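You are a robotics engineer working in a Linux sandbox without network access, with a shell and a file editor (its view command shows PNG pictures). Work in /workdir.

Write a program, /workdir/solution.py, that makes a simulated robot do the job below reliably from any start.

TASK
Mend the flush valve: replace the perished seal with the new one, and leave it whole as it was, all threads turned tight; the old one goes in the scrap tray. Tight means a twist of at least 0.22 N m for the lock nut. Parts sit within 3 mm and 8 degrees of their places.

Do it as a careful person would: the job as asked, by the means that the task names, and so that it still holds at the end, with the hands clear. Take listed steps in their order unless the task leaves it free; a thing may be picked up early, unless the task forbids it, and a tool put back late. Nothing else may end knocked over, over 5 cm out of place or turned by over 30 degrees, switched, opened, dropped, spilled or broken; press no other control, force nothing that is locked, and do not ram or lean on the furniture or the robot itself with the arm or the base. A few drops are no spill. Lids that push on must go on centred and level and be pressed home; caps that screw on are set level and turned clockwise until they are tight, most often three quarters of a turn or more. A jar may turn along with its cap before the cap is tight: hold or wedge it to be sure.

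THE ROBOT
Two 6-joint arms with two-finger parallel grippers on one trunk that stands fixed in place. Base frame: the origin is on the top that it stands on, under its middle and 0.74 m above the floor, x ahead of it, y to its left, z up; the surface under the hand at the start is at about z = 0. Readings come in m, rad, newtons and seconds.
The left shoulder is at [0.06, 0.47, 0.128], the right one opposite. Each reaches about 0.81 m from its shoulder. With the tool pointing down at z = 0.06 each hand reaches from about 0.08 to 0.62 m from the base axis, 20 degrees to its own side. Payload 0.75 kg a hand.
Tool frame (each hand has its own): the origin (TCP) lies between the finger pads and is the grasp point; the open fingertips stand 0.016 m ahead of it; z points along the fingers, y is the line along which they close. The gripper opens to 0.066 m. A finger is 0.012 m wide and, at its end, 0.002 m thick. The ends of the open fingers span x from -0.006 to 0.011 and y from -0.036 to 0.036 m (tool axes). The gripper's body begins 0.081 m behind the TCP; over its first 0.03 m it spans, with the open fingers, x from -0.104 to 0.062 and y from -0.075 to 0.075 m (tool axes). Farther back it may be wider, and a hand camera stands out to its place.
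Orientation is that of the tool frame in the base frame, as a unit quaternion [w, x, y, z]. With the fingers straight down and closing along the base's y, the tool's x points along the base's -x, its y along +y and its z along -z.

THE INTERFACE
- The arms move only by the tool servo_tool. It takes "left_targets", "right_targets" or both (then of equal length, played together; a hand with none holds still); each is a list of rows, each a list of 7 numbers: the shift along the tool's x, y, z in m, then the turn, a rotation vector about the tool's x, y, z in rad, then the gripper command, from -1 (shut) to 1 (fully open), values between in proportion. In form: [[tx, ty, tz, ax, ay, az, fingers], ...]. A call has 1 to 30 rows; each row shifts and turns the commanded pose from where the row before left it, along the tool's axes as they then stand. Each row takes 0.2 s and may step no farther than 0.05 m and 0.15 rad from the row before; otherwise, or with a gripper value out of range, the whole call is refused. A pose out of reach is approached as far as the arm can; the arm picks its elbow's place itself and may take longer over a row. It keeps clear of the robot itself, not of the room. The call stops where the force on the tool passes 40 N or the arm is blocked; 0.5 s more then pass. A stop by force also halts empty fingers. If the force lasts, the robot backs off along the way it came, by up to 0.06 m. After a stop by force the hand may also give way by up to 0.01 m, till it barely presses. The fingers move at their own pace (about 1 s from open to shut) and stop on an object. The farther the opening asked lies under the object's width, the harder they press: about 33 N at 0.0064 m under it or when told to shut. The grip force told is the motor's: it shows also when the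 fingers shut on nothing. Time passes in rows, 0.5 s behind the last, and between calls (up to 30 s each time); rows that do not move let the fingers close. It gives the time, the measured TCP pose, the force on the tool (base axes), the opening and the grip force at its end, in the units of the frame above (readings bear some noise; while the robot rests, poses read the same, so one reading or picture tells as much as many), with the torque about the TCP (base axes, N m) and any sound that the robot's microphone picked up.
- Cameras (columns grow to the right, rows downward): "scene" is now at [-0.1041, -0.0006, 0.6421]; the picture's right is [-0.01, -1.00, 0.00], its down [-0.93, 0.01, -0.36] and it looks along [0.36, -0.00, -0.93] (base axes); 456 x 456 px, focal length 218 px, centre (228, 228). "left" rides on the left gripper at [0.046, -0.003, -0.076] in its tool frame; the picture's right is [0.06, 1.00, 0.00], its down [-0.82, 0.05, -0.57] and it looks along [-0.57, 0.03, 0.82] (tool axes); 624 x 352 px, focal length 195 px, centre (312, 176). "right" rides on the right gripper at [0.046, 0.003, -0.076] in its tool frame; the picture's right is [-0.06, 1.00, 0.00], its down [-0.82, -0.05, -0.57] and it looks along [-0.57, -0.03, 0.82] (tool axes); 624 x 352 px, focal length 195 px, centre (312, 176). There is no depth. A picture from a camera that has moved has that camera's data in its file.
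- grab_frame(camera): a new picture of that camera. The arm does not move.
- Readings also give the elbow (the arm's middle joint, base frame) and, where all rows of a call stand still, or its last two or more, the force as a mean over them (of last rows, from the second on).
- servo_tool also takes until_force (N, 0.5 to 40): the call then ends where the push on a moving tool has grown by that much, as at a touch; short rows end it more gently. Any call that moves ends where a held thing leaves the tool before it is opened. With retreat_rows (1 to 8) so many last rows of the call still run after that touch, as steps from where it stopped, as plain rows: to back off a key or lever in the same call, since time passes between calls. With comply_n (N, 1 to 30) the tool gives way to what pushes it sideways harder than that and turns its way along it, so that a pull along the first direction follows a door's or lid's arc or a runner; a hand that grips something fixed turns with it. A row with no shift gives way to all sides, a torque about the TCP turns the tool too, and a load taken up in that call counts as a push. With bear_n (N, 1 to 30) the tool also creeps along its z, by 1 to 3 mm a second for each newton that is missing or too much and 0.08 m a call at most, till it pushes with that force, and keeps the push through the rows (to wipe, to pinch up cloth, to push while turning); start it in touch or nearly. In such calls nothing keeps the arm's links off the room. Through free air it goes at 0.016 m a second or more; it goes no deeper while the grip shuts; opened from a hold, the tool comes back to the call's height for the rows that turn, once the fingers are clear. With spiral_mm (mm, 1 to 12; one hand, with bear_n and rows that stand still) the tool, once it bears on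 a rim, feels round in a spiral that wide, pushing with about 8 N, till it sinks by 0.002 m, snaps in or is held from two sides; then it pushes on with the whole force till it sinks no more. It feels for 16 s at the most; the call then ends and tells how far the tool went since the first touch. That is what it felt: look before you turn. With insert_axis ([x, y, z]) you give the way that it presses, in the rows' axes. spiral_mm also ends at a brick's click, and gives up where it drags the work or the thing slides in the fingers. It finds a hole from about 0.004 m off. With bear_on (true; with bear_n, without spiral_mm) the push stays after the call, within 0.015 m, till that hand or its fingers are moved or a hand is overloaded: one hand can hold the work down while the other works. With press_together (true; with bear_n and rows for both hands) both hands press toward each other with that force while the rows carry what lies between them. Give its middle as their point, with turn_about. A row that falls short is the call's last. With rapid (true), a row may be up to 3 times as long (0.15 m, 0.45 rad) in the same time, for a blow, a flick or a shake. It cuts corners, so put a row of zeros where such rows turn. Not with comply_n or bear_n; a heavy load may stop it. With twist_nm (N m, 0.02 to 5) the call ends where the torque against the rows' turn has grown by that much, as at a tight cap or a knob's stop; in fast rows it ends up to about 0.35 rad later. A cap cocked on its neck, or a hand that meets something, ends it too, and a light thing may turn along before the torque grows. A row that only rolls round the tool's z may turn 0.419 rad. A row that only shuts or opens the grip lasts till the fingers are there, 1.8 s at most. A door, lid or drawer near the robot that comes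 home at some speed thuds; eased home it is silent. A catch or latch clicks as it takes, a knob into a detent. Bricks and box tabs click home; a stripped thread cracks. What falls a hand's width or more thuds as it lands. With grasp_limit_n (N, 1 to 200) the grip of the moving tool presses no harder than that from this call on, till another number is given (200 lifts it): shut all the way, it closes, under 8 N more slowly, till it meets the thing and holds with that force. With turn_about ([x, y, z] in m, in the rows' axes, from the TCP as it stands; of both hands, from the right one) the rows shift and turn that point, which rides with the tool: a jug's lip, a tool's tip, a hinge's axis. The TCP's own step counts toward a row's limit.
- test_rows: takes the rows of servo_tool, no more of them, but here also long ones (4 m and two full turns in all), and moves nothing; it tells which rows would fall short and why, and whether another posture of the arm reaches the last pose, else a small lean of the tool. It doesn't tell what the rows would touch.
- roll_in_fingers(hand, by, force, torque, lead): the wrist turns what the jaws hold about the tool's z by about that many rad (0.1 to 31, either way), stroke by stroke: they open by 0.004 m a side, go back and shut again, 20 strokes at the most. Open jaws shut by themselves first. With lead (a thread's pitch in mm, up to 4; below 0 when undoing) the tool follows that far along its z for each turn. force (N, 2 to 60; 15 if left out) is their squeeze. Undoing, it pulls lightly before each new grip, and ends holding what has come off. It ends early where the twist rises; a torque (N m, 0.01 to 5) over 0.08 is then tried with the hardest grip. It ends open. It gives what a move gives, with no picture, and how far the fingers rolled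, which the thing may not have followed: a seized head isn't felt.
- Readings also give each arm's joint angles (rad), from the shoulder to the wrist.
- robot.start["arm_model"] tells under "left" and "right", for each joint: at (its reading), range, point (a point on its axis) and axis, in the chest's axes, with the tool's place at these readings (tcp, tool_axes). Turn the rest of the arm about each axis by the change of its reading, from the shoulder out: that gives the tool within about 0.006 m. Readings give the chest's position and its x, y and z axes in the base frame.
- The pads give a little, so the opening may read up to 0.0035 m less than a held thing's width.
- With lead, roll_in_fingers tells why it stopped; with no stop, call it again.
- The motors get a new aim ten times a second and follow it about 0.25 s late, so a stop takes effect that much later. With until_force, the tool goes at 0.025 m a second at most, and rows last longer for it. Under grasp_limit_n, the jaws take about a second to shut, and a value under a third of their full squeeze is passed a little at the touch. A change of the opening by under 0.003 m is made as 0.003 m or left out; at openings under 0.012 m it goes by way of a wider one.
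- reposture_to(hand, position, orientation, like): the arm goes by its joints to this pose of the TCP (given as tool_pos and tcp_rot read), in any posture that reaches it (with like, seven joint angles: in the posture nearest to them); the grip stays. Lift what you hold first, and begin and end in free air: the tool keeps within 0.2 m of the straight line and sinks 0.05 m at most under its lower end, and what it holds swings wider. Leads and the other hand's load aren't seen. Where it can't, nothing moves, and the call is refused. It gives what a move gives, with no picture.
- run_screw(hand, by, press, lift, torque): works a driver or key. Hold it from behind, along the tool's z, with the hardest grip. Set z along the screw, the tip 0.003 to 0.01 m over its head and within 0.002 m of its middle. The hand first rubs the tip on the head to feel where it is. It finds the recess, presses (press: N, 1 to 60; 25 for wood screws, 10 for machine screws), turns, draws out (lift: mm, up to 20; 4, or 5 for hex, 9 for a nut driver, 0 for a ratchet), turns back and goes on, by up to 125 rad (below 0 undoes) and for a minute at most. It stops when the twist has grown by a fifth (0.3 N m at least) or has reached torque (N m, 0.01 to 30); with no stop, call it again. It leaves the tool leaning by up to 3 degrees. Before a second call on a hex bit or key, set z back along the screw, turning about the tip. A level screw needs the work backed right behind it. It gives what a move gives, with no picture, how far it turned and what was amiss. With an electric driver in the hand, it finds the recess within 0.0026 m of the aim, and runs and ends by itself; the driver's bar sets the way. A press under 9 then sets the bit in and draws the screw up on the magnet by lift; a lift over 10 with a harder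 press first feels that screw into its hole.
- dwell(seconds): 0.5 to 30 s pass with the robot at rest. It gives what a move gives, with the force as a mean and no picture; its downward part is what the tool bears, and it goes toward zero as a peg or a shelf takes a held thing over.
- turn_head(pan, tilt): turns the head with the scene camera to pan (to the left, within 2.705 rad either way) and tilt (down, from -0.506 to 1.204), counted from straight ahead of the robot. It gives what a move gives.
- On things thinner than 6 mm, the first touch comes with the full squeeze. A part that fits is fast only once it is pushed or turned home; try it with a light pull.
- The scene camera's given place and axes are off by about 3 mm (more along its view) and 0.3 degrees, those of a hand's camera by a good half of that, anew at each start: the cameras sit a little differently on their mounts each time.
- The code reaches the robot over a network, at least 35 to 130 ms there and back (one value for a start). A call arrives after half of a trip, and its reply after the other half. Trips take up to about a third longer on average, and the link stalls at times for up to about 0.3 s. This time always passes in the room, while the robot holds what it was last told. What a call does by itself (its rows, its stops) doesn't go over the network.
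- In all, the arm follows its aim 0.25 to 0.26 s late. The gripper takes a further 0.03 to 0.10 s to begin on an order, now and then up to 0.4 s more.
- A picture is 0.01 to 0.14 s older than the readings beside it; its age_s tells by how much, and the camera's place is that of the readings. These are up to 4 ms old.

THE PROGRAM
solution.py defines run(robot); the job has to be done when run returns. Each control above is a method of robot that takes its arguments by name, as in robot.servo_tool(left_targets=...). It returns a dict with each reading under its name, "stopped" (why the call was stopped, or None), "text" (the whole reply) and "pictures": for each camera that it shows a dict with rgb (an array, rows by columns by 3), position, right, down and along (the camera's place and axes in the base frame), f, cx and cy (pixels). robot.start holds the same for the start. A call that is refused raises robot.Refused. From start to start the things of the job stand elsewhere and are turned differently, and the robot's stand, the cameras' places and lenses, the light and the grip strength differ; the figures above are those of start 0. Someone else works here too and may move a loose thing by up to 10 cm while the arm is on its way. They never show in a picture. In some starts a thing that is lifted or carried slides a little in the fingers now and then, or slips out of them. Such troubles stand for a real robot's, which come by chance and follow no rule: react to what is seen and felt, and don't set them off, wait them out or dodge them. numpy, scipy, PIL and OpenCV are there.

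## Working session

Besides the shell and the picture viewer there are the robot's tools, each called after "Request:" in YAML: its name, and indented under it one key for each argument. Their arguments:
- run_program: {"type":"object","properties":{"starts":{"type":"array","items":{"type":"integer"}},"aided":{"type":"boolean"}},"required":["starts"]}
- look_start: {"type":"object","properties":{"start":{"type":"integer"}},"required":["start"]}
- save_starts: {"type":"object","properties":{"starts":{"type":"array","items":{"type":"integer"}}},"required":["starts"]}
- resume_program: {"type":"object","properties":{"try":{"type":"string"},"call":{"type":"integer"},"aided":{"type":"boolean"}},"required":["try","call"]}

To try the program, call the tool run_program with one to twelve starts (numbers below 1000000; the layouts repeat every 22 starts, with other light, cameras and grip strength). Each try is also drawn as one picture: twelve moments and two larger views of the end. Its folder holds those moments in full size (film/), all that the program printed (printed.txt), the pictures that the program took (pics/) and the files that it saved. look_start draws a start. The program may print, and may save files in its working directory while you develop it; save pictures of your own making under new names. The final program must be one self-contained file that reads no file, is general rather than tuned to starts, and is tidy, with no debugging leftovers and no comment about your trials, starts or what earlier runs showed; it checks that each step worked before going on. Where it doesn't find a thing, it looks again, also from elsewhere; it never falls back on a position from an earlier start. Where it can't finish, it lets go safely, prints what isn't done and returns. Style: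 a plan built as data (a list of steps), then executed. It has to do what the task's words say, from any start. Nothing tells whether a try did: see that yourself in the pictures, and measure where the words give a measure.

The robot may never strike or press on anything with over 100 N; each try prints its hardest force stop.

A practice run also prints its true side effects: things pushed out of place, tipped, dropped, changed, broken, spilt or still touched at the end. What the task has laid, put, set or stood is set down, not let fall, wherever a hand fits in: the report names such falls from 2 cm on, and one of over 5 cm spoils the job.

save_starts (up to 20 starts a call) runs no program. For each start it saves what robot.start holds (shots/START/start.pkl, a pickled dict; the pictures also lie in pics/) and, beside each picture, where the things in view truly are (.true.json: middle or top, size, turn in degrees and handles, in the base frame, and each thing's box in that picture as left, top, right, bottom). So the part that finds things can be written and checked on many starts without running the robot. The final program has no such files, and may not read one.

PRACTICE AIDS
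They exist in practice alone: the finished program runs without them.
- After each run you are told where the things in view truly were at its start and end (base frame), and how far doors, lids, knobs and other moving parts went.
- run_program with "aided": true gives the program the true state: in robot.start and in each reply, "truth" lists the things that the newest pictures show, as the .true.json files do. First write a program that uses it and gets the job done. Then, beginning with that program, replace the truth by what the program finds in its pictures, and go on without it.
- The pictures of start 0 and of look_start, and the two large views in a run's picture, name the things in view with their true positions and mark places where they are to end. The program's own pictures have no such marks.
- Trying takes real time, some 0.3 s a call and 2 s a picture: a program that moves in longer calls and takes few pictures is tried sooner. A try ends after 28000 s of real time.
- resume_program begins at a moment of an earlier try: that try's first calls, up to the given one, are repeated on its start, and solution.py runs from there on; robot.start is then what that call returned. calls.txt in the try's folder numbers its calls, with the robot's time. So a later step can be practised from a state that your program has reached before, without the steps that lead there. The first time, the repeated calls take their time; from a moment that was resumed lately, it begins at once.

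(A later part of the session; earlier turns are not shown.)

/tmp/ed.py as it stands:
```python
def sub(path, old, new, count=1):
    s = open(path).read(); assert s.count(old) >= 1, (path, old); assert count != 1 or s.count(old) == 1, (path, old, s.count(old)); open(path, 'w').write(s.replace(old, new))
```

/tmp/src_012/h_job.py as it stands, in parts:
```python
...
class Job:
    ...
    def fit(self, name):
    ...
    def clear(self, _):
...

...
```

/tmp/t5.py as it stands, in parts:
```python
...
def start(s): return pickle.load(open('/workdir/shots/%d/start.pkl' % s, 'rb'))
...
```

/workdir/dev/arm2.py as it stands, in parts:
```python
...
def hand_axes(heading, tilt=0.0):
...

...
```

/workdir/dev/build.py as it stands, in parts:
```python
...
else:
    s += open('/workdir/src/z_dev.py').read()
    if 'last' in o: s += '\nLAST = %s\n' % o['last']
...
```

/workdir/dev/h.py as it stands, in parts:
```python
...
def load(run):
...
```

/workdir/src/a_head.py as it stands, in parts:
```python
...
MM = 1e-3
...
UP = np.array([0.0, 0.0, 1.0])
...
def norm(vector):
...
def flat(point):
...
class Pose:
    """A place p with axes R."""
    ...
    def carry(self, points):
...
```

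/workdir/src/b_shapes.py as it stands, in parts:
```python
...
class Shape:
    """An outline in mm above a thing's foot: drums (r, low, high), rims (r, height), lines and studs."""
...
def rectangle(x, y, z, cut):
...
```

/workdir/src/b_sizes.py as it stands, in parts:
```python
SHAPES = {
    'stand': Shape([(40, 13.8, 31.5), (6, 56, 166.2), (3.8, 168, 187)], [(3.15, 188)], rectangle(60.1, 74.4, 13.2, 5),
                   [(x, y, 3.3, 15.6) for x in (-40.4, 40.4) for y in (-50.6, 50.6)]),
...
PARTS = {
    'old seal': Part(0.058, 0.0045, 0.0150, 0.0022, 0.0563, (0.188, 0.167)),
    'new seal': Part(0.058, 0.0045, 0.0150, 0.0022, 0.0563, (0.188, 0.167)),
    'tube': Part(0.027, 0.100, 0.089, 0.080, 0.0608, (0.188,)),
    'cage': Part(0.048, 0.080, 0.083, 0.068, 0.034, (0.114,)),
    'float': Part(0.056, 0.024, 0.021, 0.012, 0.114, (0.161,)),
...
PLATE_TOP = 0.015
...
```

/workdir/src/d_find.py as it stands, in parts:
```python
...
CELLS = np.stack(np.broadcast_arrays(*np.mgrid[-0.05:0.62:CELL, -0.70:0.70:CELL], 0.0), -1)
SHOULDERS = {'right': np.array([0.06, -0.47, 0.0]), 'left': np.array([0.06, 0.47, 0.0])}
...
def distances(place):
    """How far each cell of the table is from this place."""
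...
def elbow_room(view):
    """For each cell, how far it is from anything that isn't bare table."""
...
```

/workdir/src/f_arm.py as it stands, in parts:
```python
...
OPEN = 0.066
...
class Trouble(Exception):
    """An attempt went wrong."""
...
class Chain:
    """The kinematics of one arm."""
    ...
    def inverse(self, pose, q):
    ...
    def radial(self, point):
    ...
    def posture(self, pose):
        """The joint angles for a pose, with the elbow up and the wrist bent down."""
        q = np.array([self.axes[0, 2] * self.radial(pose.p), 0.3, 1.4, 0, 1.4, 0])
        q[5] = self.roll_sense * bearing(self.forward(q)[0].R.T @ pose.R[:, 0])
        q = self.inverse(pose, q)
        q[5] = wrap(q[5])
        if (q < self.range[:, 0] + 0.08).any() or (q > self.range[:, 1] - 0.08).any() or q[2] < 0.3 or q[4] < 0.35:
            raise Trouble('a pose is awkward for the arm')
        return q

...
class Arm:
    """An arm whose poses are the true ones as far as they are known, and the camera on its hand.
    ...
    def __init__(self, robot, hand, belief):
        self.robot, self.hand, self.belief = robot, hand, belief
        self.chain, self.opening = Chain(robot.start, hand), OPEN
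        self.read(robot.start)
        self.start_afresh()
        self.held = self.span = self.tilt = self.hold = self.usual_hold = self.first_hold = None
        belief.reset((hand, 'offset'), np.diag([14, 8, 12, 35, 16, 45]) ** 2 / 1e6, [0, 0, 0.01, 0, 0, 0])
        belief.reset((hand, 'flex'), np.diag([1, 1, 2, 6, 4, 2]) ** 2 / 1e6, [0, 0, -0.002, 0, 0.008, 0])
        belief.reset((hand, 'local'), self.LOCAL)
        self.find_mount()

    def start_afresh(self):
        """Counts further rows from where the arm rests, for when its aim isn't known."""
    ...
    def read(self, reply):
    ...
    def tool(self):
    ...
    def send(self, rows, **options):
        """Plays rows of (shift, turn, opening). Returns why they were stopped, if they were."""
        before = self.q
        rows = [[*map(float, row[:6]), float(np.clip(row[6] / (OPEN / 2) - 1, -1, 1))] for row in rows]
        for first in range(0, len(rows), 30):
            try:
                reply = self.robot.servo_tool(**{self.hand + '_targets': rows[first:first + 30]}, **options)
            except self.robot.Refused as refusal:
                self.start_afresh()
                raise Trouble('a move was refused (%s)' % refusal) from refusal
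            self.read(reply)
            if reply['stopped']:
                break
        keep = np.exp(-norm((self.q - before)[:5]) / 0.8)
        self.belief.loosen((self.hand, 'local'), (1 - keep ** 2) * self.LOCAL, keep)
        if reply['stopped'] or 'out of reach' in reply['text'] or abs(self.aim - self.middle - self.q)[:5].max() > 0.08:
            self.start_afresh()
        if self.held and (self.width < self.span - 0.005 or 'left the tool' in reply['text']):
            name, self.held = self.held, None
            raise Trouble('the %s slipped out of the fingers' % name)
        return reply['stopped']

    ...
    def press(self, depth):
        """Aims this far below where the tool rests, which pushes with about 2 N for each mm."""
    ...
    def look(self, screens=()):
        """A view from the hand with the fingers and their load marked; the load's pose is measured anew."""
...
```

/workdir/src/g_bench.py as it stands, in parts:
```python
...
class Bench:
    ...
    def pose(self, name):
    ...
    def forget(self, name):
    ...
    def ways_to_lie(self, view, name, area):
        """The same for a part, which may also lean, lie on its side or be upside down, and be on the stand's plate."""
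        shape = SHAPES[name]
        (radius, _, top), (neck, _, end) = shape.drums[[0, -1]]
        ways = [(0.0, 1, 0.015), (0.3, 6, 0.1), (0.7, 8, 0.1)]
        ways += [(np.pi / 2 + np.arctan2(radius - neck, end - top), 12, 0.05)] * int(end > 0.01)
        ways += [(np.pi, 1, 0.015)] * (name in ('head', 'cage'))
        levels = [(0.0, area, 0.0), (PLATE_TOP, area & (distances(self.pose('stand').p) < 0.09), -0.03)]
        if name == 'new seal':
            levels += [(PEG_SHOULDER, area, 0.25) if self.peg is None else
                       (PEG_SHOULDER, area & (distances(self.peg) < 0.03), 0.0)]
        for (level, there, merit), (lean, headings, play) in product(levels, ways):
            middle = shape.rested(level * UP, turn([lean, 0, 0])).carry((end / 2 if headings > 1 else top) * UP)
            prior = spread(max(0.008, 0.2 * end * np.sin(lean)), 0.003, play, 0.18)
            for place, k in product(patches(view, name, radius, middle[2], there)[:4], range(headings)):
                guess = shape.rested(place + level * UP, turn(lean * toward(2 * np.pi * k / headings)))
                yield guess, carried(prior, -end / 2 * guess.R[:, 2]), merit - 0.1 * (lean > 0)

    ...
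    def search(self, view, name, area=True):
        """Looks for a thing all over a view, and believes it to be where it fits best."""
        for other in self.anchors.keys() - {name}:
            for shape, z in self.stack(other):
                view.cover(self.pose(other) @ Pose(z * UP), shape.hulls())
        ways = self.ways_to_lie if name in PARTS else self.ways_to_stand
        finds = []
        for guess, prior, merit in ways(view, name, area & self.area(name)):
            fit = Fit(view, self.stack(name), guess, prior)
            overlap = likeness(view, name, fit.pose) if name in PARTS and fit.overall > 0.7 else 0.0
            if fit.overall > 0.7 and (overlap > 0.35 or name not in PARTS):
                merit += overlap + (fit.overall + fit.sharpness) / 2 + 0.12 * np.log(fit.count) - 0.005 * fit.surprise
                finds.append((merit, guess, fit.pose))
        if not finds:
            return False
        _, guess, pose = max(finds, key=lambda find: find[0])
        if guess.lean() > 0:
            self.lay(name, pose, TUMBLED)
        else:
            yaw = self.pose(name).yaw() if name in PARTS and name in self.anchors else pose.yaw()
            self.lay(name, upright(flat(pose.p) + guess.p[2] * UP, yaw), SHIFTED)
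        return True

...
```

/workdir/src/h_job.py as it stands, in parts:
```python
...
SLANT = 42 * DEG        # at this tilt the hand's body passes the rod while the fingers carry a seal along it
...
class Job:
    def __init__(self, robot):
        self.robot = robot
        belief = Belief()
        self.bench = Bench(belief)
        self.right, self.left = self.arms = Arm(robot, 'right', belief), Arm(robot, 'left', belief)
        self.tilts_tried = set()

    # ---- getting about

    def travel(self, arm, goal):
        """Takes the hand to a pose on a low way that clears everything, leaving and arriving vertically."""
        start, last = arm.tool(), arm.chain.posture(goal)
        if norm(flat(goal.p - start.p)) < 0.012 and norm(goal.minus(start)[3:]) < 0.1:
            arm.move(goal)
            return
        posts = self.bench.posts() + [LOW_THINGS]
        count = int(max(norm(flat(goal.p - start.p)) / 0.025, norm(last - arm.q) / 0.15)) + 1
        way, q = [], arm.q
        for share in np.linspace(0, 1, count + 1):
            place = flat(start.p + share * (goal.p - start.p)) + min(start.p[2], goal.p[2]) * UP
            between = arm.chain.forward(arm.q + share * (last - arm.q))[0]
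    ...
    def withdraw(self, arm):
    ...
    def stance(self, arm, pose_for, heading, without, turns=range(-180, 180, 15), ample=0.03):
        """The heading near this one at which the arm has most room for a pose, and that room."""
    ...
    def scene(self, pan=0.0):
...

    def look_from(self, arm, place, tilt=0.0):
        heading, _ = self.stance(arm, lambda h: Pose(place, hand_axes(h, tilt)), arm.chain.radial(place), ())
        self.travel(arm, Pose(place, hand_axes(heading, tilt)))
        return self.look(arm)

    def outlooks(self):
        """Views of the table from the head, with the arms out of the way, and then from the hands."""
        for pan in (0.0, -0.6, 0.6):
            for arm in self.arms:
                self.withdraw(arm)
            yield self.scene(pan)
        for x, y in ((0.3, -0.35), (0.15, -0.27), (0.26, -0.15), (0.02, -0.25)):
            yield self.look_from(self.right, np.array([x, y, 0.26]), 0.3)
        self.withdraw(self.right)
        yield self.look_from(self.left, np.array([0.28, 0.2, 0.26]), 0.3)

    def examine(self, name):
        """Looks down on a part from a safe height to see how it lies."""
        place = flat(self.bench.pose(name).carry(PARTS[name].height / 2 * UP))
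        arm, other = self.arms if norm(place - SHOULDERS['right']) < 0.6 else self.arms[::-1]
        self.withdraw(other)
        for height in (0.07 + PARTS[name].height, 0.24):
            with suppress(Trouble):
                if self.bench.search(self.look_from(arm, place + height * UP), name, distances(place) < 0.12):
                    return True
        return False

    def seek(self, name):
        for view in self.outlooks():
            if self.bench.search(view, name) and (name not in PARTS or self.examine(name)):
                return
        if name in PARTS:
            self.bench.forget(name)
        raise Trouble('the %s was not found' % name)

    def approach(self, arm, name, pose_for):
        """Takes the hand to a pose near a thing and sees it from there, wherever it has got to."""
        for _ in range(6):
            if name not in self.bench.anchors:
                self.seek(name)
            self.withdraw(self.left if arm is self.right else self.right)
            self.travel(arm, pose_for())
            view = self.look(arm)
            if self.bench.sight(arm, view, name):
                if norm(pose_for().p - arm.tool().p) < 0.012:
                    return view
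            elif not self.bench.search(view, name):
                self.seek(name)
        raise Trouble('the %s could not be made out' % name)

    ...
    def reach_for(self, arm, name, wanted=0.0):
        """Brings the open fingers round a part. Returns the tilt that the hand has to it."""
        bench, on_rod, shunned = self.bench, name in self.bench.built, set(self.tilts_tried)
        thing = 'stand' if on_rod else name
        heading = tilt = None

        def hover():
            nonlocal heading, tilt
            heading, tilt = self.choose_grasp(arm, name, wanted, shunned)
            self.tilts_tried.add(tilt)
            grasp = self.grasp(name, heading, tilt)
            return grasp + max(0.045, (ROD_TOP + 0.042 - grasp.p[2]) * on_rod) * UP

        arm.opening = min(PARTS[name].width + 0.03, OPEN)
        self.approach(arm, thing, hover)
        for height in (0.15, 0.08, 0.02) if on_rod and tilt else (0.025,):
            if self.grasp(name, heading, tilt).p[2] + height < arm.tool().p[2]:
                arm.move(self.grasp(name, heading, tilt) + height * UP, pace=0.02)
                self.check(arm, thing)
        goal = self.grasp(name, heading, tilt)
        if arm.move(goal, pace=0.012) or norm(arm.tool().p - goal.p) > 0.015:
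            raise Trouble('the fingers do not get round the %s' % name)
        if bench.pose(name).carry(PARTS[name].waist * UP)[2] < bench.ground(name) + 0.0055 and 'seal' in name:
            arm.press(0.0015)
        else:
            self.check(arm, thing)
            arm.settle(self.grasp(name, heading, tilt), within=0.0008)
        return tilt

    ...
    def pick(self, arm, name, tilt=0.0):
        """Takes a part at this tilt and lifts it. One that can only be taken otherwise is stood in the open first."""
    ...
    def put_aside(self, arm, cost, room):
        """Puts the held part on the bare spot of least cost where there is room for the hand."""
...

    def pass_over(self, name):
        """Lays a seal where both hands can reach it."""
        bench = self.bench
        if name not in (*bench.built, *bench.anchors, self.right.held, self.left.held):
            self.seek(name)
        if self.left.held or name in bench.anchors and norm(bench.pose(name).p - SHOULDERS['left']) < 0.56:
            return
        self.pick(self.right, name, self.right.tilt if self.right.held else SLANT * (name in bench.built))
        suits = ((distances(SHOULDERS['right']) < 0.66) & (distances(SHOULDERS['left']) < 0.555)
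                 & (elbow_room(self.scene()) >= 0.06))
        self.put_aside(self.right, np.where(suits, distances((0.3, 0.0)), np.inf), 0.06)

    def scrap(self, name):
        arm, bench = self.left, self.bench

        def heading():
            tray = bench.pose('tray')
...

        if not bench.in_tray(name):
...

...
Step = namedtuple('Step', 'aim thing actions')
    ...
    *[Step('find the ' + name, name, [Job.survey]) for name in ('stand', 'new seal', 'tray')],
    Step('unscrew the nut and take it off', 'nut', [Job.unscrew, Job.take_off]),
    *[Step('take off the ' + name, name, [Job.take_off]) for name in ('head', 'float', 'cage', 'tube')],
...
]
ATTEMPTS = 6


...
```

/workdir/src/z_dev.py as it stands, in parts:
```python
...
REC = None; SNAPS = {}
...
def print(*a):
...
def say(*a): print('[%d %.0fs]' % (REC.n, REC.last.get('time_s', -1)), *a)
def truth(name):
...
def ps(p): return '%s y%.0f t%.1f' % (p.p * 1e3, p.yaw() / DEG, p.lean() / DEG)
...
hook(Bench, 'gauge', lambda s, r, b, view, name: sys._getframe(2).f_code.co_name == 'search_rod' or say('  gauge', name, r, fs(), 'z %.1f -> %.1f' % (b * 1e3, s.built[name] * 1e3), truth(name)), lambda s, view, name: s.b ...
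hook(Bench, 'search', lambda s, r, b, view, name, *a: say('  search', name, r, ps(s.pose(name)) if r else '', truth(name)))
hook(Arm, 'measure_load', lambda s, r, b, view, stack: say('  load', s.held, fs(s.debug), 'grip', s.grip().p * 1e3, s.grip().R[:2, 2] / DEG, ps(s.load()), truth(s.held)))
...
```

```bash
cd /workdir && for d in runs/01[47]_*; do case $d in *014_start117) continue;; esac; awk -v d=$d '/STEP 3/{on=1} on && /search |sight .* False|gauge .* False/{print substr(d,6), substr($0,1,130)}' $d/log.txt | head -5; done | head -30; python3 - <<'EOF'
import pickle,glob,numpy as np
for d in sorted(glob.glob('/workdir/runs/017_*'))[:12:3]+['/workdir/runs/014_start103']:
    R=pickle.load(open(d+'/rec.pkl','rb'))
    Q=np.array([r['right_joint angles'] for n,k,r in R['log'] if 'right_joint angles' in r]); print(Q.min(0).round(2),Q.max(0).round(2))
print(R['start']['arm_model']['right']['range'])
for d in sorted(glob.glob('/workdir/runs/01[567]_*')):
    R=pickle.load(open(d+'/rec.pkl','rb'))
    for i,(n,k,r) in enumerate(R['log']):
        t=r.get('text','')
        if 'out of reach' in t or "robot's body" in t:
            h='right' if 'right_targets' in k else 'left'; print(d[-12:],i,h,np.round(r[h+'_joint angles'],2),np.round(r[h+'_tool_pos'],2),t.split('\n')[-1][:90]); break
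EOF
```

```text
014_start105 [359 -1s]   sight nut False ov0.00 sh0.00 su0 n87 moved [0. 0. 0.] [ 252.7 -311.2   -0. ] y133 t0.0 T(262 -256 0 y87 t0)
014_start105 [359 -1s]   search nut True [ 264.2 -251.3    0. ] y133 t0.0 T(262 -256 0 y87 t0)
014_start107 [366 -1s]   gauge float False ov0.41 sh0.21 su49 n90 z 111.3 -> 111.3 T(136 -151 72 y94 t0)
014_start107 [370 -1s]   gauge float False ov0.53 sh0.37 su16 n104 z 111.3 -> 111.3 T(136 -151 72 y94 t0)
014_start107 [370 -1s]   gauge float False ov0.46 sh0.27 su8 n104 z 114.0 -> 114.0 T(136 -151 72 y94 t0)
014_start107 [373 -1s]   search float False  T(136 -151 72 y94 t0)
014_start107 [375 -1s]   search float False  T(136 -151 72 y94 t0)
014_start99 [252 -1s]   sight tube False ov0.04 sh0.03 su1 n162 moved [0. 0. 0.] [ 358.3 -323.1   -0.1] y7 t0.1 T(379 -249 0 y101 t0)
014_start99 [252 -1s]   search tube True [ 379.6 -245.4    0. ] y7 t0.0 T(379 -249 0 y101 t0)
017_start222 [303 -1s]   sight float False ov0.00 sh0.00 su0 n125 moved [0. 0. 0.] [ 283.2 -375.5    0.2] y34 t0.1 
017_start222 [303 -1s]   search float True [ 208.2 -381.1   -1.9] y34 t0.0 
017_start226 [195 -1s]   sight old seal False ov0.08 sh0.06 su3 n96 moved [0. 0. 0.] [299.1   1.1   0. ] y-31 t0.1 
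017_start226 [195 -1s]   search old seal True [272.  -41.5  -0.5] y-31 t0.0 
017_start228 [311 -1s]   sight head False ov0.01 sh0.00 su0 n100 moved [0. 0. 0.] [ 282.1 -278.5   -0. ] y25 t0.0 
017_start228 [311 -1s]   search head True [ 341.7 -308.4   18.1] y0 t179.3 
017_start228 [313 -1s]   sight head False ov0.56 sh0.37 su0 n117 moved [0. 0. 0.] [ 341.7 -308.4   18.1] y0 t179.3 
017_start228 [313 -1s]   search head True [ 341.7 -309.     0. ] y0 t0.0 
017_start231 [338 -1s]   sight nut False ov0.00 sh0.00 su0 n88 moved [0. 0. 0.] [ 206.1 -279.5    0. ] y123 t0.0 
017_start231 [338 -1s]   search nut True [ 217.1 -218.3   -0.9] y123 t0.0 
[ 0.   -0.37  0.    1.05 -0.03  0.79 -2.9 ] [1.66 0.87 0.   2.46 0.97 1.88 2.92]
[ 0.09 -0.37  0.    0.85 -0.01  0.78 -2.9 ] [1.51 0.92 0.   2.45 0.78 1.87 2.9 ]
[-0.3  -0.36  0.    1.07 -0.05  0.77 -2.9 ] [1.68 0.87 0.   2.48 0.69 1.87 2.92]
[-0.33 -0.37  0.    1.09 -0.02  0.72 -2.9 ] [1.69 0.85 0.   2.48 0.72 2.   2.91]
[ 0.05 -0.37  0.    1.05 -0.02  0.74 -2.9 ] [1.67 0.87 0.   2.48 0.78 1.86 2.9 ]
[[-3.05433, 3.05433], [-1.81514, 1.22173], [0.0, 0.0], [0.03491, 3.10669], [-3.05433, 3.05433], [-1.8326, 2.19911], [-3.05433, 3.05433]]
s/015_start0 254 right [-0.34 -0.44  0.    2.61  0.34  1.18  0.75] [ 0.21 -0.46  0.07] head pan, tilt: [0.0, 1.201]
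s/016_start0 176 left [ 0.83 -0.68  0.    2.62 -0.    1.2   0.44] [0.15 0.37 0.09] stops so far: 5, the hardest at 64 N
/016_start12 104 right [ 0.53  0.06  0.    2.62  1.54  1.03 -3.05] [ 0.19 -0.2   0.06] head pan, tilt: [0.0, 1.201]
/016_start16 260 right [ 0.39 -0.32  0.    2.53  0.36  1.28  0.37] [ 0.16 -0.35  0.08] head pan, tilt: [0.002, 1.199]
s/016_start3 100 right [-0.59 -0.65  0.    2.62  0.1   1.18  0.32] [ 0.19 -0.53  0.09] head pan, tilt: [-0.6, 1.199]
s/016_start5 98 right [1.66 0.26 0.   1.6  0.   1.26 0.02] [ 0.02 -0.04  0.12] head pan, tilt: [0.0, 1.201]
s/016_start8 98 right [ 1.66  0.29  0.    1.56 -0.02  1.33  0.01] [ 0.03 -0.05  0.12] head pan, tilt: [-0.6, 1.201]
```

```bash
cd /workdir && tail -n +28 /tmp/drop1.py; cat > /tmp/e14.py <<'EOF'
exec(open('/tmp/ed.py').read())
B='/workdir/src/g_bench.py'; J='/workdir/src/h_job.py'; A='/workdir/src/f_arm.py'; S='/workdir/src/b_sizes.py'; H='/workdir/src/b_shapes.py'
sub(H, "SHAPES = {\n    'stand': Shape([(40, 13.8, 31.5), (6, 56, 166.2), (3.8, 168, 187)], [(3.15, 188)], rectangle(60.1, 74.4, 13.2, 5),",
 "PLATE = np.array([60.1, 74.4])\nSHAPES = {\n    'stand': Shape([(40, 13.8, 31.5), (6, 56, 166.2), (3.8, 168, 187)], [(3.15, 188)], rectangle(*PLATE, 13.2, 5),")
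sub(B, """        levels = [(0.0, area, 0.0), (PLATE_TOP, area & (distances(self.pose('stand').p) < 0.09), -0.03)]
""", """        beyond = (abs(self.pose('stand').inverse().carry(CELLS)[..., :2]) - PLATE * MM).max(-1)
        levels = [(0.0, area & (beyond > 0.008 - 0.3 * end), 0.0), (PLATE_TOP, area & (beyond < 0.005), 0.0)]
""")
sub(B, """                finds.append((merit, guess, fit.pose))
""", """                finds.append((merit, guess, fit.pose))
                self.debug = max(getattr(self, 'debug', ()), (merit, fit.overall, fit.sharpness, overlap, fit.count))
""")
sub(A, """        if (q < self.range[:, 0] + 0.08).any() or (q > self.range[:, 1] - 0.08).any() or q[2] < 0.3 or q[4] < 0.35:
            raise""", """        within = (q > self.range[:, 0] + 0.08).all() and (q < self.range[:, 1] - 0.08).all()
        if not (within and 0.3 < q[2] < 2.6 and q[4] > 0.35):
            raise""")
sub(A, """        self.chain, self.opening = Chain(robot.start, hand), OPEN
""", """        self.chain, self.opening, self.lost = Chain(robot.start, hand), OPEN, {}
""")
sub(A, """            name, self.held = self.held, None
            raise Trouble('the %s slipped""", """            name, self.held = self.held, None
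            self.lost[name] = self.tool().p
            raise Trouble('the %s slipped""")
s=open(J).read()
a=s.index("    def look_from("); b=s.index("    def approach(")
s=s[:a]+'''    def look_from(self, arm, place, tilt=0.0):
        heading, room = self.stance(arm, lambda h: Pose(place, hand_axes(h, tilt)), arm.chain.radial(place), ())
        if room < 0.012:
            raise Trouble('there is no room for the %s hand' % arm.hand)
        self.withdraw(self.other(arm))
        self.travel(arm, Pose(place, hand_axes(heading, tilt)))
        return self.look(arm)

    def views_over(self, place, heights, tilt=0.0):
        """Views down on a place from the hand that is nearer, from those heights that it can get to."""
        arm = self.right if norm(flat(place) - SHOULDERS['right']) < 0.56 else self.left
        for height in heights:
            with suppress(Trouble):
                yield self.look_from(arm, flat(place) + height * UP, tilt)

    def outlooks(self, last):
        """Pairs of a view and an area: around the place where a thing last was, then all over the table."""
        for view in self.views_over(last, [0.24]) if last is not None else ():
            yield view, distances(last) < 0.16
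        for pan in (0.0, -0.6, 0.6):
            for arm in self.arms:
                self.withdraw(arm)
            yield self.scene(pan), True
        for place in ((0.3, -0.35), (0.15, -0.27), (0.26, -0.15), (0.02, -0.25), (0.28, 0.2)):
            for view in self.views_over(place, [0.26], 0.3):
                yield view, True

    def examine(self, name):
        """Looks down on a part from nearby to see how it lies."""
        height = PARTS[name].height
        place = self.bench.pose(name).carry(height / 2 * UP)
        return any(self.bench.search(view, name, distances(place) < 0.12)
                   for view in self.views_over(place, (0.07 + height, 0.13 + height, 0.24)))

    def seek(self, name):
        bench = self.bench
        last = bench.pose(name).p if name in bench.anchors else {**self.right.lost, **self.left.lost}.get(name)
        for view, area in self.outlooks(last if name in PARTS else None):
            if bench.search(view, name, area) and (name not in PARTS or self.examine(name)):
                return
        if name in PARTS:
            bench.forget(name)
        raise Trouble('the %s was not found' % name)

'''+s[b:]
a=s.index("    def pass_over("); b=s.index("    def scrap(")
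s=s[:a]+'''    def bring(self, name, taker, reach):
        """Has the other hand lay a part where both can take it, unless it lies within this reach."""
        bench, giver = self.bench, self.other(taker)
        if name not in (*bench.built, *bench.anchors, giver.held, taker.held):
            self.seek(name)
        if taker.held or name in bench.anchors and norm(flat(bench.pose(name).p) - SHOULDERS[taker.hand]) < reach:
            return
        self.pick(giver, name, giver.tilt if giver.held else SLANT * (name in bench.built))
        suits = ((distances(SHOULDERS[giver.hand]) < 0.66) & (distances(SHOULDERS[taker.hand]) < 0.555)
                 & (elbow_room(self.scene()) >= 0.06))
        self.put_aside(giver, np.where(suits, distances((0.3, 0.0)), np.inf), 0.06)

    def to_left(self, name):
        self.bring(name, self.left, 0.56)

    def to_right(self, name):
        if name not in self.bench.built:
            self.bring(name, self.right, 0.66)

'''+s[b:]
open(J,'w').write(s)
sub(J, """    # ---- getting about

""", """    # ---- getting about

    def other(self, arm):
        return self.left if arm is self.right else self.right

""")
sub(J, "self.withdraw(self.left if arm is self.right else self.right)", "self.withdraw(self.other(arm))")
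sub(J, "            arm.press(0.0015)\n        else:", "            arm.press(max(arm.tool().p[2] - goal.p[2] - 0.0005, 0.0015))\n        else:")
s=open(J).read()
a=s.index("    Step('unscrew the nut"); b=s.index("]\nATTEMPTS")
s=s[:a]+'''    Step('unscrew the nut and take it off', 'nut', [Job.unscrew, Job.to_right, Job.take_off]),
    *[Step('take off the ' + name, name, [Job.to_right, Job.take_off]) for name in ('head', 'float', 'cage', 'tube')],
    Step('put the old seal in the scrap tray', 'old seal', [Job.to_left, Job.scrap]),
    *[Step('put on the ' + name, name, [Job.to_right, Job.put_on])
      for name in ('new seal', 'tube', 'cage', 'float', 'head')],
    Step('screw the nut on tight', 'nut', [Job.to_right, Job.put_on, Job.screw_on, Job.tighten, Job.inspect]),
'''+s[b:]
open(J,'w').write(s)
Z='/workdir/src/z_dev.py'
sub(Z, "say('  search', name, r, ps(s.pose(name)) if r else '', truth(name)))", "say('  search', name, r, ps(s.pose(name)) + ' m%.2f ov%.2f sh%.2f li%.2f n%d' % s.__dict__.pop('debug') if r else '', truth(name)))")
EOF
python3 /tmp/e14.py; cat > /tmp/drop2.py <<'EOF'


# dev only: lets parts fall at a random row of their carrying, to practise the recovery
_send, _take = Arm.send, Arm.take
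D = {}
def take(arm, name, *a, **k):
    if D.get('rec') is not REC: D.clear(); D.update(rec=REC, rng=np.random.default_rng(int(REC.start['pictures']['scene']['rgb'][::9, ::9].astype(int).sum()) + SEED), done=set())
    _take(arm, name, *a, **k)
    step = max(k for k in SNAPS if k < 100); key = step, arm.hand; rng = D['rng']
    if key not in D['done']:
        D['done'].add(key); D[key] = [None]
        if rng.random() < CHANCE(step): D[key] = [int(ROW(rng))]
    D['left'] = D[key]
def send(arm, rows, **options):
    left = D.get('left', [None]); callers = [sys._getframe(k).f_code.co_name for k in range(1, 8)]
    if arm.held and left[0] is not None and {'lift', 'travel', 'thread_on'} & set(callers):
        if left[0] < len(rows):
            k, left[0], name = left[0], None, arm.held
            rows = [list(r) for r in rows[:k + 1]]; rows[-1][6] = OPEN
            arm.opening = OPEN; arm.held = None
            _send(arm, rows); arm.lost[name] = arm.tool().p
            say('DROPPED', name, 'from', arm.tool().p * 1e3, callers[2:5])
            arm.start_afresh()
            raise Trouble('the %s was dropped for practice' % name)
        left[0] -= len(rows)
    return _send(arm, rows, **options)
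Arm.send, Arm.take = send, take
_run2 = run
def run(robot): SNAPS.clear(); _run2(robot)
SEED = 0
CHANCE = lambda step: 0.9
ROW = lambda rng: rng.integers(1, 5)
EOF
export OMP_NUM_THREADS=1 OPENBLAS_NUM_THREADS=1; python3 dev/mock.py 3 extra=/tmp/drop2.py > /tmp/m1.txt 2>&1 & python3 dev/mock.py 12 moves="{}" > /tmp/m2.txt 2>&1; wait; grep -E "DROPPED|While|RESULT|Not done|Error|search " /tmp/m1.txt | cut -c1-170; tail -3 /tmp/m2.txt; grep -n "moves" dev/mock.py | cut -c1-300
```

```text
ATTEMPTS = 4
_co2 = carry_out
def carry_out(job, step):
    if not _co2(job, step):
        print('FAILED', step.aim); job.give_up()
    return True
[2 0s]   search stand True [  84.6 -149.7    0. ] y0 t0.0 T(85 -150 0 y0 t0)
[4 0s]   search new seal True [179.   65.9  23.8] y0 t0.0 T(179 66 24 y0 t0)
[6 0s]   search tray True [102.3 220.2   0. ] y-99 t0.0 T(103 221 0 y81 t0)
AttributeError: 'Arm' object has no attribute 'lost'
RESULT 3 hard 6 t 87 mast 38@3 table 269@3 things 86@3 cage yaw 0 new seal [ 94. 216. -32.] nut [-0.2 -0.2  8. ]
The valve has its new seal and its nut is tight; the old seal is in the scrap tray.
[451 545s] END real 62
RESULT 12 hard 16 t 545 mast 35@14 table 22@8 things 11@6 cage yaw -121 old seal [-0.4 -1.3  3. ]
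10:    def __init__(s, n, slips=(), moves=()):
18:        s.thread = 0.0; s.A = {}; s.slips, s.moves, s.carries = dict(slips), dict(moves), 0; s.hard = 0; s.near = {}
69:        for k, (d, count) in list(s.moves.items()):
71:                shift = np.array([.06, .05 if k in ('new seal', 'tray') else -.03, 0]); print('MOCK: moved', k); del s.moves[k]
141:    SNAPS.clear(); M = Mock(int(n), eval(opts.get('slips', '{}')), eval(opts.get('moves', '{}'))); run(M)Traceback (most recent call last):
  File "/tmp/e14.py", line 3, in <module>
    sub(H, "SHAPES = {\n    'stand': Shape([(40, 13.8, 31.5), (6, 56, 166.2), (3.8, 168, 187)], [(3.15, 188)], rectangle(60.1, 74.4, 13.2, 5),",
    ~~~^^^^^^^^^^^^^^^^^^^^^^^^^^^^^^^^^^^^^^^^^^^^^^^^^^^^^^^^^^^^^^^^^^^^^^^^^^^^^^^^^^^^^^^^^^^^^^^^^^^^^^^^^^^^^^^^^^^^^^^^^^^^^^^^^^^^^^^^^
     "PLATE = np.array([60.1, 74.4])\nSHAPES = {\n    'stand': Shape([(40, 13.8, 31.5), (6, 56, 166.2), (3.8, 168, 187)], [(3.15, 188)], rectangle(*PLATE, 13.2, 5),")
     ^^^^^^^^^^^^^^^^^^^^^^^^^^^^^^^^^^^^^^^^^^^^^^^^^^^^^^^^^^^^^^^^^^^^^^^^^^^^^^^^^^^^^^^^^^^^^^^^^^^^^^^^^^^^^^^^^^^^^^^^^^^^^^^^^^^^^^^^^^^^^^^^^^^^^^^^^^^^^^^^^
  File "<string>", line 2, in sub
AssertionError: ('/workdir/src/b_shapes.py', "SHAPES = {\n    'stand': Shape([(40, 13.8, 31.5), (6, 56, 166.2), (3.8, 168, 187)], [(3.15, 188)], rectangle(60.1, 74.4, 13.2, 5),")
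```

```bash
cd /workdir && sed -i "s#H='/workdir/src/b_shapes.py'#H=S#" /tmp/e14.py && python3 /tmp/e14.py && export OMP_NUM_THREADS=1 OPENBLAS_NUM_THREADS=1 && (python3 dev/mock.py 3 extra=/tmp/drop2.py > /tmp/m1.txt 2>&1 & python3 dev/mock.py 12 moves="{'new seal':(0.2,0),'tube':(0.1,1)}" > /tmp/m2.txt 2>&1; wait); grep -E "DROPPED|While|RESULT|Not done|Error|search " /tmp/m1.txt | cut -c1-170; grep -E "MOCK|While|RESULT|Not done|Error|search " /tmp/m2.txt | cut -c1-170; sed -n 69,72p dev/mock.py | cut -c1-250
```

```text
[2 0s]   search stand True [  84.6 -149.7    0. ] y0 t0.0 m1.70 ov0.98 sh0.89 li0.00 n587 T(85 -150 0 y0 t0)
[4 0s]   search new seal True [179.   65.9  23.8] y0 t0.0 m2.66 ov0.99 sh0.97 li0.87 n104 T(179 66 24 y0 t0)
[6 0s]   search tray True [102.3 220.2   0. ] y-99 t0.0 m1.53 ov1.00 sh1.00 li0.00 n86 T(103 221 0 y81 t0)
[75 87s] DROPPED nut from [  81.9 -150.   225.1] ['g', 'lift', 'park']
While trying to unscrew the nut and take it off: the nut was dropped for practice.
[125 144s] DROPPED head from [  82.2 -150.5  209.8] ['g', 'lift', 'park']
While trying to take off the head: the head was dropped for practice.
[157 173s] DROPPED float from [  82.1 -149.9  183.4] ['g', 'lift', 'park']
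While trying to take off the float: the float was dropped for practice.
[188 204s] DROPPED cage from [  82.  -150.9  136.8] ['g', 'lift', 'park']
While trying to take off the cage: the cage was dropped for practice.
[218 237s] DROPPED tube from [  81.4 -151.5  169.6] ['g', 'lift', 'park']
While trying to take off the tube: the tube was dropped for practice.
[252 271s] DROPPED old seal from [  90.2 -151.6   81. ] ['g', 'lift', 'pick']
While trying to put the old seal in the scrap tray: the old seal was dropped for practice.
[299 323s] DROPPED old seal from [302.1  -5.4  41.9] ['g', 'lift', 'pick']
While trying to put the old seal in the scrap tray: the old seal was dropped for practice.
[308 341s]   search old seal True [302.9  -2.6  -0.5] y0 t0.0 m2.29 ov1.00 sh0.83 li0.81 n104 T(303 -3 0 y-22 t0)
[310 346s]   search old seal True [299.6  -1.7  -0.5] y0 t0.0 m2.42 ov1.00 sh0.87 li0.93 n105 T(303 -3 0 y-22 t0)
[340 389s] DROPPED new seal from [183.7  63.7  65.7] ['g', 'travel', 'approach']
While trying to put on the new seal: the new seal was dropped for practice.
[348 401s]   search new seal True [189.8  67.9  -0.5] y0 t0.0 m2.43 ov0.99 sh0.97 li0.89 n105 T(179 65 24 y0 t0)
[350 407s]   search new seal True [176.5  65.1  23.8] y0 t0.0 m2.49 ov1.00 sh0.98 li0.94 n104 T(179 65 24 y0 t0)
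[426 494s] DROPPED cage from [ 373.7 -348.4  133.2] ['g', 'travel', 'approach']
While trying to put on the cage: the cage was dropped for practice.
[432 504s]   search cage True [ 373.3 -348.6   -1.5] y-0 t0.0 m2.12 ov0.75 sh0.64 li0.78 n208 T(375 -350 0 y-34 t0)
[434 505s]   search cage True [ 373.6 -348.4   -1.5] y-0 t0.0 m2.17 ov0.88 sh0.73 li0.73 n190 T(375 -350 0 y-34 t0)
[465 537s] DROPPED float from [ 276.  -368.4   50.2] ['g', 'lift', 'pick']
While trying to put on the float: the float was dropped for practice.
[472 547s]   search float True [ 276.6 -368.5   -1.9] y0 t0.0 m2.28 ov1.00 sh1.00 li0.70 n125 T(278 -369 0 y-30 t0)
[474 549s]   search float True [ 276.3 -368.1   -1.9] y0 t0.0 m2.30 ov1.00 sh1.00 li0.73 n125 T(278 -369 0 y-30 t0)
[509 585s] DROPPED head from [ 302.8 -285.5   50.7] ['g', 'lift', 'pick']
While trying to put on the head: the head was dropped for practice.
[516 595s]   search head True [ 303.2 -285.1    0. ] y0 t0.0 m2.44 ov1.00 sh0.92 li0.93 n100 T(305 -286 0 y-18 t0)
[518 596s]   search head True [ 303.5 -285.4    0. ] y0 t0.0 m2.46 ov1.00 sh0.92 li0.95 n100 T(305 -286 0 y-18 t0)
RESULT 3 hard 13 t 749 mast 37@3 table 20@9 things 11@11 cage yaw -35 old seal [ 0.4 -0.8  3. ]
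[4 7s]   search stand True [134.8 -99.8   0. ] y0 t0.0 m1.71 ov0.99 sh0.90 li0.00 n593 T(135 -100 0 y0 t0)
[6 7s]   search new seal True [205.3 111.   23.8] y-0 t0.0 m2.71 ov1.00 sh0.98 li0.91 n105 T(205 111 24 y0 t0)
[8 7s]   search tray True [187.4 265.4   0. ] y-80 t0.0 m1.52 ov1.00 sh1.00 li0.00 n86 T(188 266 0 y100 t0)
MOCK: moved tube
While trying to take off the tube: the tube is not where it was.
[165 189s]   search tube True [ 454.4 -265.     0. ] y-43 t0.0 m1.96 ov1.00 sh0.50 li0.68 n83 T(454 -267 0 y-43 t0)
MOCK: moved new seal
[235 264s]   search new seal False  T(265 161 24 y0 t0)
[238 275s]   search new seal True [263.1 163.6  23.8] y-0 t0.0 m2.72 ov1.00 sh0.98 li0.92 n104 T(265 161 24 y0 t0)
[240 278s]   search new seal True [264.3 162.   23.8] y-0 t0.0 m2.73 ov1.00 sh0.97 li0.94 n104 T(265 161 24 y0 t0)
RESULT 12 hard 14 t 552 mast 35@14 table 22@8 things 11@6 cage yaw -120 old seal [-0.6 -0.4  3. ]
        for k, (d, count) in list(s.moves.items()):
            if k not in (s.A['left']['held'], s.A['right']['held']) and (k not in PARTS or s.P[k].p[2] < .03) and not a['held'] and norm(tool.p - s.P[k].p) < d and s.t > count or k == 'tray' and norm(tool.p - s.P[k].p) < d:
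                shift = np.array([.06, .05 if k in ('new seal', 'tray') else -.03, 0]); print('MOCK: moved', k); del s.moves[k]
                for j in [j for j in s.P if norm(flat(s.P[j].p - s.P[k].p)) < .01]: s.P[j] = s.P[j] + shift
```

```bash
cd /workdir && python3 dev/build.py extra=/tmp/drop2.py && rm -rf /tmp/src_018 && cp -r src /tmp/src_018 && cp /tmp/drop*.py /tmp/ed.py dev/
```

```text
(no output)
```

Request:
run_program:
  starts: [1,4,10,12,19,20]
  aided: true

```text
start 1: the program ran to its end; ended at 1019 s after 701 calls; force stops 0; side effects: none; picture: runs/018_start1/film.png
truly, at the start (base frame, m): new seal middle [0.102, 0.02, 0.026], turned 104.0 degrees; valve cage middle [0.035, -0.15, 0.074], turned 90.0 degrees; half-flush float middle [0.035, -0.15, 0.126], turned 90.0 degrees; valve head middle [0.035, -0.15, 0.163], turned 90.0 degrees; lock nut middle [0.035, -0.15, 0.18], turned 90.0 degrees; scrap tray top [0.088, 0.157, 0.003], turned -7.0 degrees; filter mat middle [0.23, -0.57, 0.008], turned 93.0 degrees
truly, at the end (base frame, m): new seal middle [0.035, -0.15, 0.058], turned -93.0 degrees; valve cage middle [0.035, -0.15, 0.074], turned 74.0 degrees; half-flush float middle [0.037, -0.149, 0.126], turned 53.0 degrees; valve head middle [0.035, -0.149, 0.163], turned 113.0 degrees; lock nut middle [0.035, -0.15, 0.18], turned 26.0 degrees; perished seal middle [0.084, 0.156, 0.005], turned 13.0 degrees; scrap tray top [0.084, 0.156, 0.003], turned -7.0 degrees; filter mat middle [0.23, -0.57, 0.008], turned 93.0 degrees
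While trying to unscrew the nut and take it off: the nut was dropped for practice.
While trying to take off the head: the head was dropped for practice.
While trying to take off the float: the float was dropped for practice.
While trying to take off the cage: the cage was dropped for practice.
While trying to take off the tube: the tube was dropped for practice.
While trying to put the old seal in the scrap tray: the old seal was dropped for practice.
While trying to put the old seal in the scrap tray: the old seal was dropped for practice.
While trying to put on the new seal: the new seal was dropped for practice.
While trying to put on the new seal: the fingers do not get round the new seal.
While trying to put on the cage: the cage was dropped for practice.
While trying to put on the float: the float was dropped for practice.
While trying to put on the head: the head was dropped for practice.
While trying to screw the nut on tight: the nut was dropped for practice.
The valve has its new seal and its nut is tight; the old seal is in the scrap tray.

start 4: the program ran to its end; ended at 671 s after 321 calls; force stops 0; side effects: wr valve nut on the floor; picture: runs/018_start4/film.png
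truly, at the start (base frame, m): new seal middle [0.172, -0.077, 0.026], turned 75.0 degrees; valve cage middle [0.035, -0.15, 0.074], turned 90.0 degrees; half-flush float middle [0.035, -0.15, 0.126], turned 90.0 degrees; valve head middle [0.035, -0.15, 0.163], turned 90.0 degrees; lock nut middle [0.035, -0.15, 0.18], turned 90.0 degrees; scrap tray top [0.179, 0.132, 0.003], turned 71.0 degrees; filter mat middle [0.23, -0.57, 0.008], turned 93.0 degrees
truly, at the end (base frame, m): new seal middle [0.172, -0.077, 0.026], turned 75.0 degrees; lift tube middle [0.035, -0.15, 0.111], turned 90.0 degrees; valve cage middle [0.035, -0.15, 0.074], turned 90.0 degrees; half-flush float middle [0.035, -0.15, 0.126], turned 90.0 degrees; valve head middle [0.035, -0.15, 0.163], turned 90.0 degrees; perished seal middle [0.035, -0.15, 0.058], turned 90.0 degrees; scrap tray top [0.179, 0.132, 0.003], turned 71.0 degrees; filter mat middle [0.23, -0.57, 0.008], turned 93.0 degrees; scrap tray middle [0.179, 0.132, 0.014], turned 71.0 degrees
While trying to unscrew the nut and take it off: the nut was dropped for practice.
While trying to unscrew the nut and take it off: the nut was not found.
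While trying to unscrew the nut and take it off: the nut was not found.
While trying to unscrew the nut and take it off: the nut was not found.
While trying to unscrew the nut and take it off: the nut was not found.
While trying to unscrew the nut and take it off: the nut was not found.
Not done: unscrew the nut and take it off; take off the head; take off the float; take off the cage; take off the tube; put the old seal in the scrap tray; put on the new seal; put on the tube; put on the cage; put on the float; put on the head; screw the nut on tight.

start 10: the program ran to its end; ended at 886 s after 699 calls; force stops 0; side effects: none; picture: runs/018_start10/film.png
truly, at the start (base frame, m): new seal middle [0.259, 0.019, 0.026], turned 77.0 degrees; valve cage middle [0.135, -0.15, 0.074], turned 90.0 degrees; half-flush float middle [0.135, -0.15, 0.126], turned 90.0 degrees; valve head middle [0.135, -0.15, 0.163], turned 90.0 degrees; lock nut middle [0.135, -0.15, 0.18], turned 90.0 degrees; scrap tray top [0.049, 0.148, 0.003], turned 87.0 degrees; filter mat middle [0.33, -0.57, 0.008], turned 93.0 degrees; flush valve stand middle [0.135, -0.15, 0.094], turned 90.0 degrees
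truly, at the end (base frame, m): new seal middle [0.136, -0.15, 0.058], turned 61.0 degrees; valve cage middle [0.136, -0.151, 0.074], turned 42.0 degrees; half-flush float middle [0.137, -0.151, 0.126], turned -11.0 degrees; valve head middle [0.135, -0.15, 0.163], turned 43.0 degrees; lock nut middle [0.135, -0.15, 0.18], turned 85.0 degrees; perished seal middle [0.049, 0.154, 0.005], turned 128.0 degrees; scrap tray top [0.05, 0.153, 0.003], turned 87.0 degrees; filter mat middle [0.33, -0.57, 0.008], turned 93.0 degrees; flush valve stand middle [0.135, -0.15, 0.094], turned 90.0 degrees; spare peg middle [0.02, 0.27, 0.018], turned 90.0 degrees
While trying to unscrew the nut and take it off: the nut was dropped for practice.
While trying to take off the head: the head was dropped for practice.
While trying to take off the float: the float was dropped for practice.
While trying to take off the cage: the cage was dropped for practice.
While trying to take off the tube: the tube was dropped for practice.
While trying to put the old seal in the scrap tray: the old seal was dropped for practice.
While trying to put on the new seal: the new seal was dropped for practice.
While trying to put on the cage: the cage was dropped for practice.
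While trying to put on the float: the float was dropped for practice.
While trying to put on the head: the head was dropped for practice.
While trying to screw the nut on tight: the nut was dropped for practice.
The valve has its new seal and its nut is tight; the old seal is in the scrap tray.

start 12: the program ran to its end; ended at 508 s after 391 calls; force stops 0; side effects: none; picture: runs/018_start12/film.png
truly, at the start (base frame, m): new seal middle [0.205, 0.111, 0.026], turned 126.0 degrees; valve cage middle [0.135, -0.1, 0.074], turned 90.0 degrees; half-flush float middle [0.135, -0.1, 0.126], turned 90.0 degrees; valve head middle [0.135, -0.1, 0.163], turned 90.0 degrees; lock nut middle [0.135, -0.1, 0.18], turned 90.0 degrees; scrap tray top [0.188, 0.266, 0.003], turned 100.0 degrees; seal peg middle [0.205, 0.111, 0.018], turned 126.0 degrees; flush valve stand middle [0.135, -0.1, 0.094], turned 90.0 degrees; scrap tray middle [0.188, 0.266, 0.014], turned 100.0 degrees; spare peg middle [0.02, 0.32, 0.018], turned 90.0 degrees
truly, at the end (base frame, m): new seal middle [0.204, 0.112, 0.026], turned 127.0 degrees; lift tube middle [0.387, -0.31, 0.05], turned 37.0 degrees; valve cage middle [0.289, -0.332, 0.04], turned 44.0 degrees; half-flush float middle [0.347, -0.228, 0.012], turned 54.0 degrees; valve head middle [0.205, -0.289, 0.01], turned 64.0 degrees; lock nut middle [0.267, -0.249, 0.007], turned 96.0 degrees; perished seal middle [0.187, 0.268, 0.005], turned 147.0 degrees; scrap tray top [0.187, 0.271, 0.003], turned 100.0 degrees; filter mat middle [0.33, -0.52, 0.008], turned 93.0 degrees; scrap tray middle [0.187, 0.271, 0.014], turned 100.0 degrees; spare peg middle [0.02, 0.32, 0.018], turned 90.0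 degrees
While trying to unscrew the nut and take it off: the nut was dropped for practice.
While trying to take off the head: the head was dropped for practice.
While trying to take off the float: the float was dropped for practice.
While trying to take off the cage: the cage was dropped for practice.
While trying to put the old seal in the scrap tray: the old seal was dropped for practice.
While trying to put on the new seal: the new seal was dropped for practice.
While trying to put on the new seal: a pose is out of reach.
While trying to put on the new seal: a pose is out of reach.
While trying to put on the new seal: a pose is out of reach.
While trying to put on the new seal: a pose is out of reach.
While trying to put on the new seal: a pose is out of reach.
Not done: put on the new seal; put on the tube; put on the cage; put on the float; put on the head; screw the nut on tight.

start 19: the program ran to its end; ended at 943 s after 694 calls; force stops 0; side effects: none; picture: runs/018_start19/film.png
truly, at the start (base frame, m): new seal middle [0.111, -0.011, 0.026], turned 128.0 degrees; valve cage middle [0.135, -0.15, 0.074], turned 90.0 degrees; half-flush float middle [0.135, -0.15, 0.126], turned 90.0 degrees; valve head middle [0.135, -0.15, 0.163], turned 90.0 degrees; lock nut middle [0.135, -0.15, 0.18], turned 90.0 degrees; scrap tray top [0.251, 0.178, 0.003], turned 93.0 degrees; filter mat middle [0.33, -0.57, 0.008], turned 93.0 degrees; flush valve stand middle [0.135, -0.15, 0.094], turned 90.0 degrees; scrap tray middle [0.251, 0.178, 0.014], turned 93.0 degrees
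truly, at the end (base frame, m): valve cage middle [0.136, -0.15, 0.074], turned 40.0 degrees; half-flush float middle [0.136, -0.151, 0.126], turned 43.0 degrees; valve head middle [0.135, -0.15, 0.163], turned 52.0 degrees; lock nut middle [0.135, -0.15, 0.18], turned 135.0 degrees; perished seal middle [0.251, 0.178, 0.005], turned 140.0 degrees; scrap tray top [0.251, 0.178, 0.003], turned 93.0 degrees; filter mat middle [0.33, -0.57, 0.008], turned 93.0 degrees; scrap tray middle [0.251, 0.178, 0.014], turned 93.0 degrees; flush valve stand middle [0.135, -0.15, 0.094], turned 90.0 degrees; spare peg middle [0.02, 0.27, 0.018], turned 90.0 degrees
While trying to unscrew the nut and take it off: the nut was dropped for practice.
While trying to take off the head: the head was dropped for practice.
While trying to take off the cage: the cage was dropped for practice.
While trying to take off the tube: the tube was dropped for practice.
While trying to put the old seal in the scrap tray: the old seal was dropped for practice.
While trying to put the old seal in the scrap tray: the old seal was dropped for practice.
While trying to put on the new seal: the new seal was dropped for practice.
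While trying to put on the tube: the tube was dropped for practice.
While trying to put on the cage: the cage was dropped for practice.
While trying to put on the float: the float was dropped for practice.
While trying to put on the head: the head was dropped for practice.
While trying to screw the nut on tight: the nut was dropped for practice.
The valve has its new seal and its nut is tight; the old seal is in the scrap tray.

start 20: the program ran to its end; ended at 646 s after 528 calls; force stops 0; side effects: none; picture: runs/018_start20/film.png
truly, at the start (base frame, m): new seal middle [0.11, 0.129, 0.026], turned 122.0 degrees; valve cage middle [0.135, -0.1, 0.074], turned 90.0 degrees; half-flush float middle [0.135, -0.1, 0.126], turned 90.0 degrees; valve head middle [0.135, -0.1, 0.163], turned 90.0 degrees; lock nut middle [0.135, -0.1, 0.18], turned 90.0 degrees; scrap tray top [0.207, 0.271, 0.003], turned 92.0 degrees; flush valve stand middle [0.135, -0.1, 0.094], turned 90.0 degrees; seal peg middle [0.11, 0.129, 0.018], turned 122.0 degrees; scrap tray middle [0.207, 0.271, 0.014], turned 92.0 degrees; spare peg middle [0.02, 0.32, 0.018], turned 90.0 degrees
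truly, at the end (base frame, m): new seal middle [0.11, 0.128, 0.026], turned 123.0 degrees; lift tube middle [0.386, -0.231, 0.05], turned 51.0 degrees; valve cage middle [0.152, -0.301, 0.04], turned 76.0 degrees; half-flush float middle [0.304, -0.314, 0.012], turned 106.0 degrees; valve head middle [0.3, -0.231, 0.01], turned 58.0 degrees; lock nut middle [0.237, -0.271, 0.007], turned 93.0 degrees; perished seal middle [0.205, 0.273, 0.005], turned 141.0 degrees; scrap tray top [0.206, 0.274, 0.003], turned 93.0 degrees; seal peg middle [0.11, 0.129, 0.018], turned 122.0 degrees; scrap tray middle [0.206, 0.274, 0.014], turned 93.0 degrees; spare peg middle [0.02, 0.32, 0.018], turned 90.0 degrees; flush valve stand middle [0.135, -0.1, 0.094], turned 91.0 degrees; flush valve leaflet middle [-0.186, -0.135, 0.133], turned 93.0 degrees
While trying to unscrew the nut and take it off: the nut was dropped for practice.
While trying to unscrew the nut and take it off: the nut does not come loose.
While trying to take off the head: the head was dropped for practice.
While trying to take off the float: the float was dropped for practice.
While trying to take off the cage: the cage was dropped for practice.
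While trying to take off the tube: the tube was dropped for practice.
While trying to put the old seal in the scrap tray: the old seal was dropped for practice.
While trying to put the old seal in the scrap tray: the old seal was dropped for practice.
While trying to put on the new seal: the new seal was dropped for practice.
While trying to put on the new seal: a pose is out of reach.
While trying to put on the new seal: a pose is out of reach.
While trying to put on the new seal: a pose is out of reach.
While trying to put on the new seal: a pose is out of reach.
While trying to put on the new seal: a pose is out of reach.
Not done: put on the new seal; put on the tube; put on the cage; put on the float; put on the head; screw the nut on tight.
```

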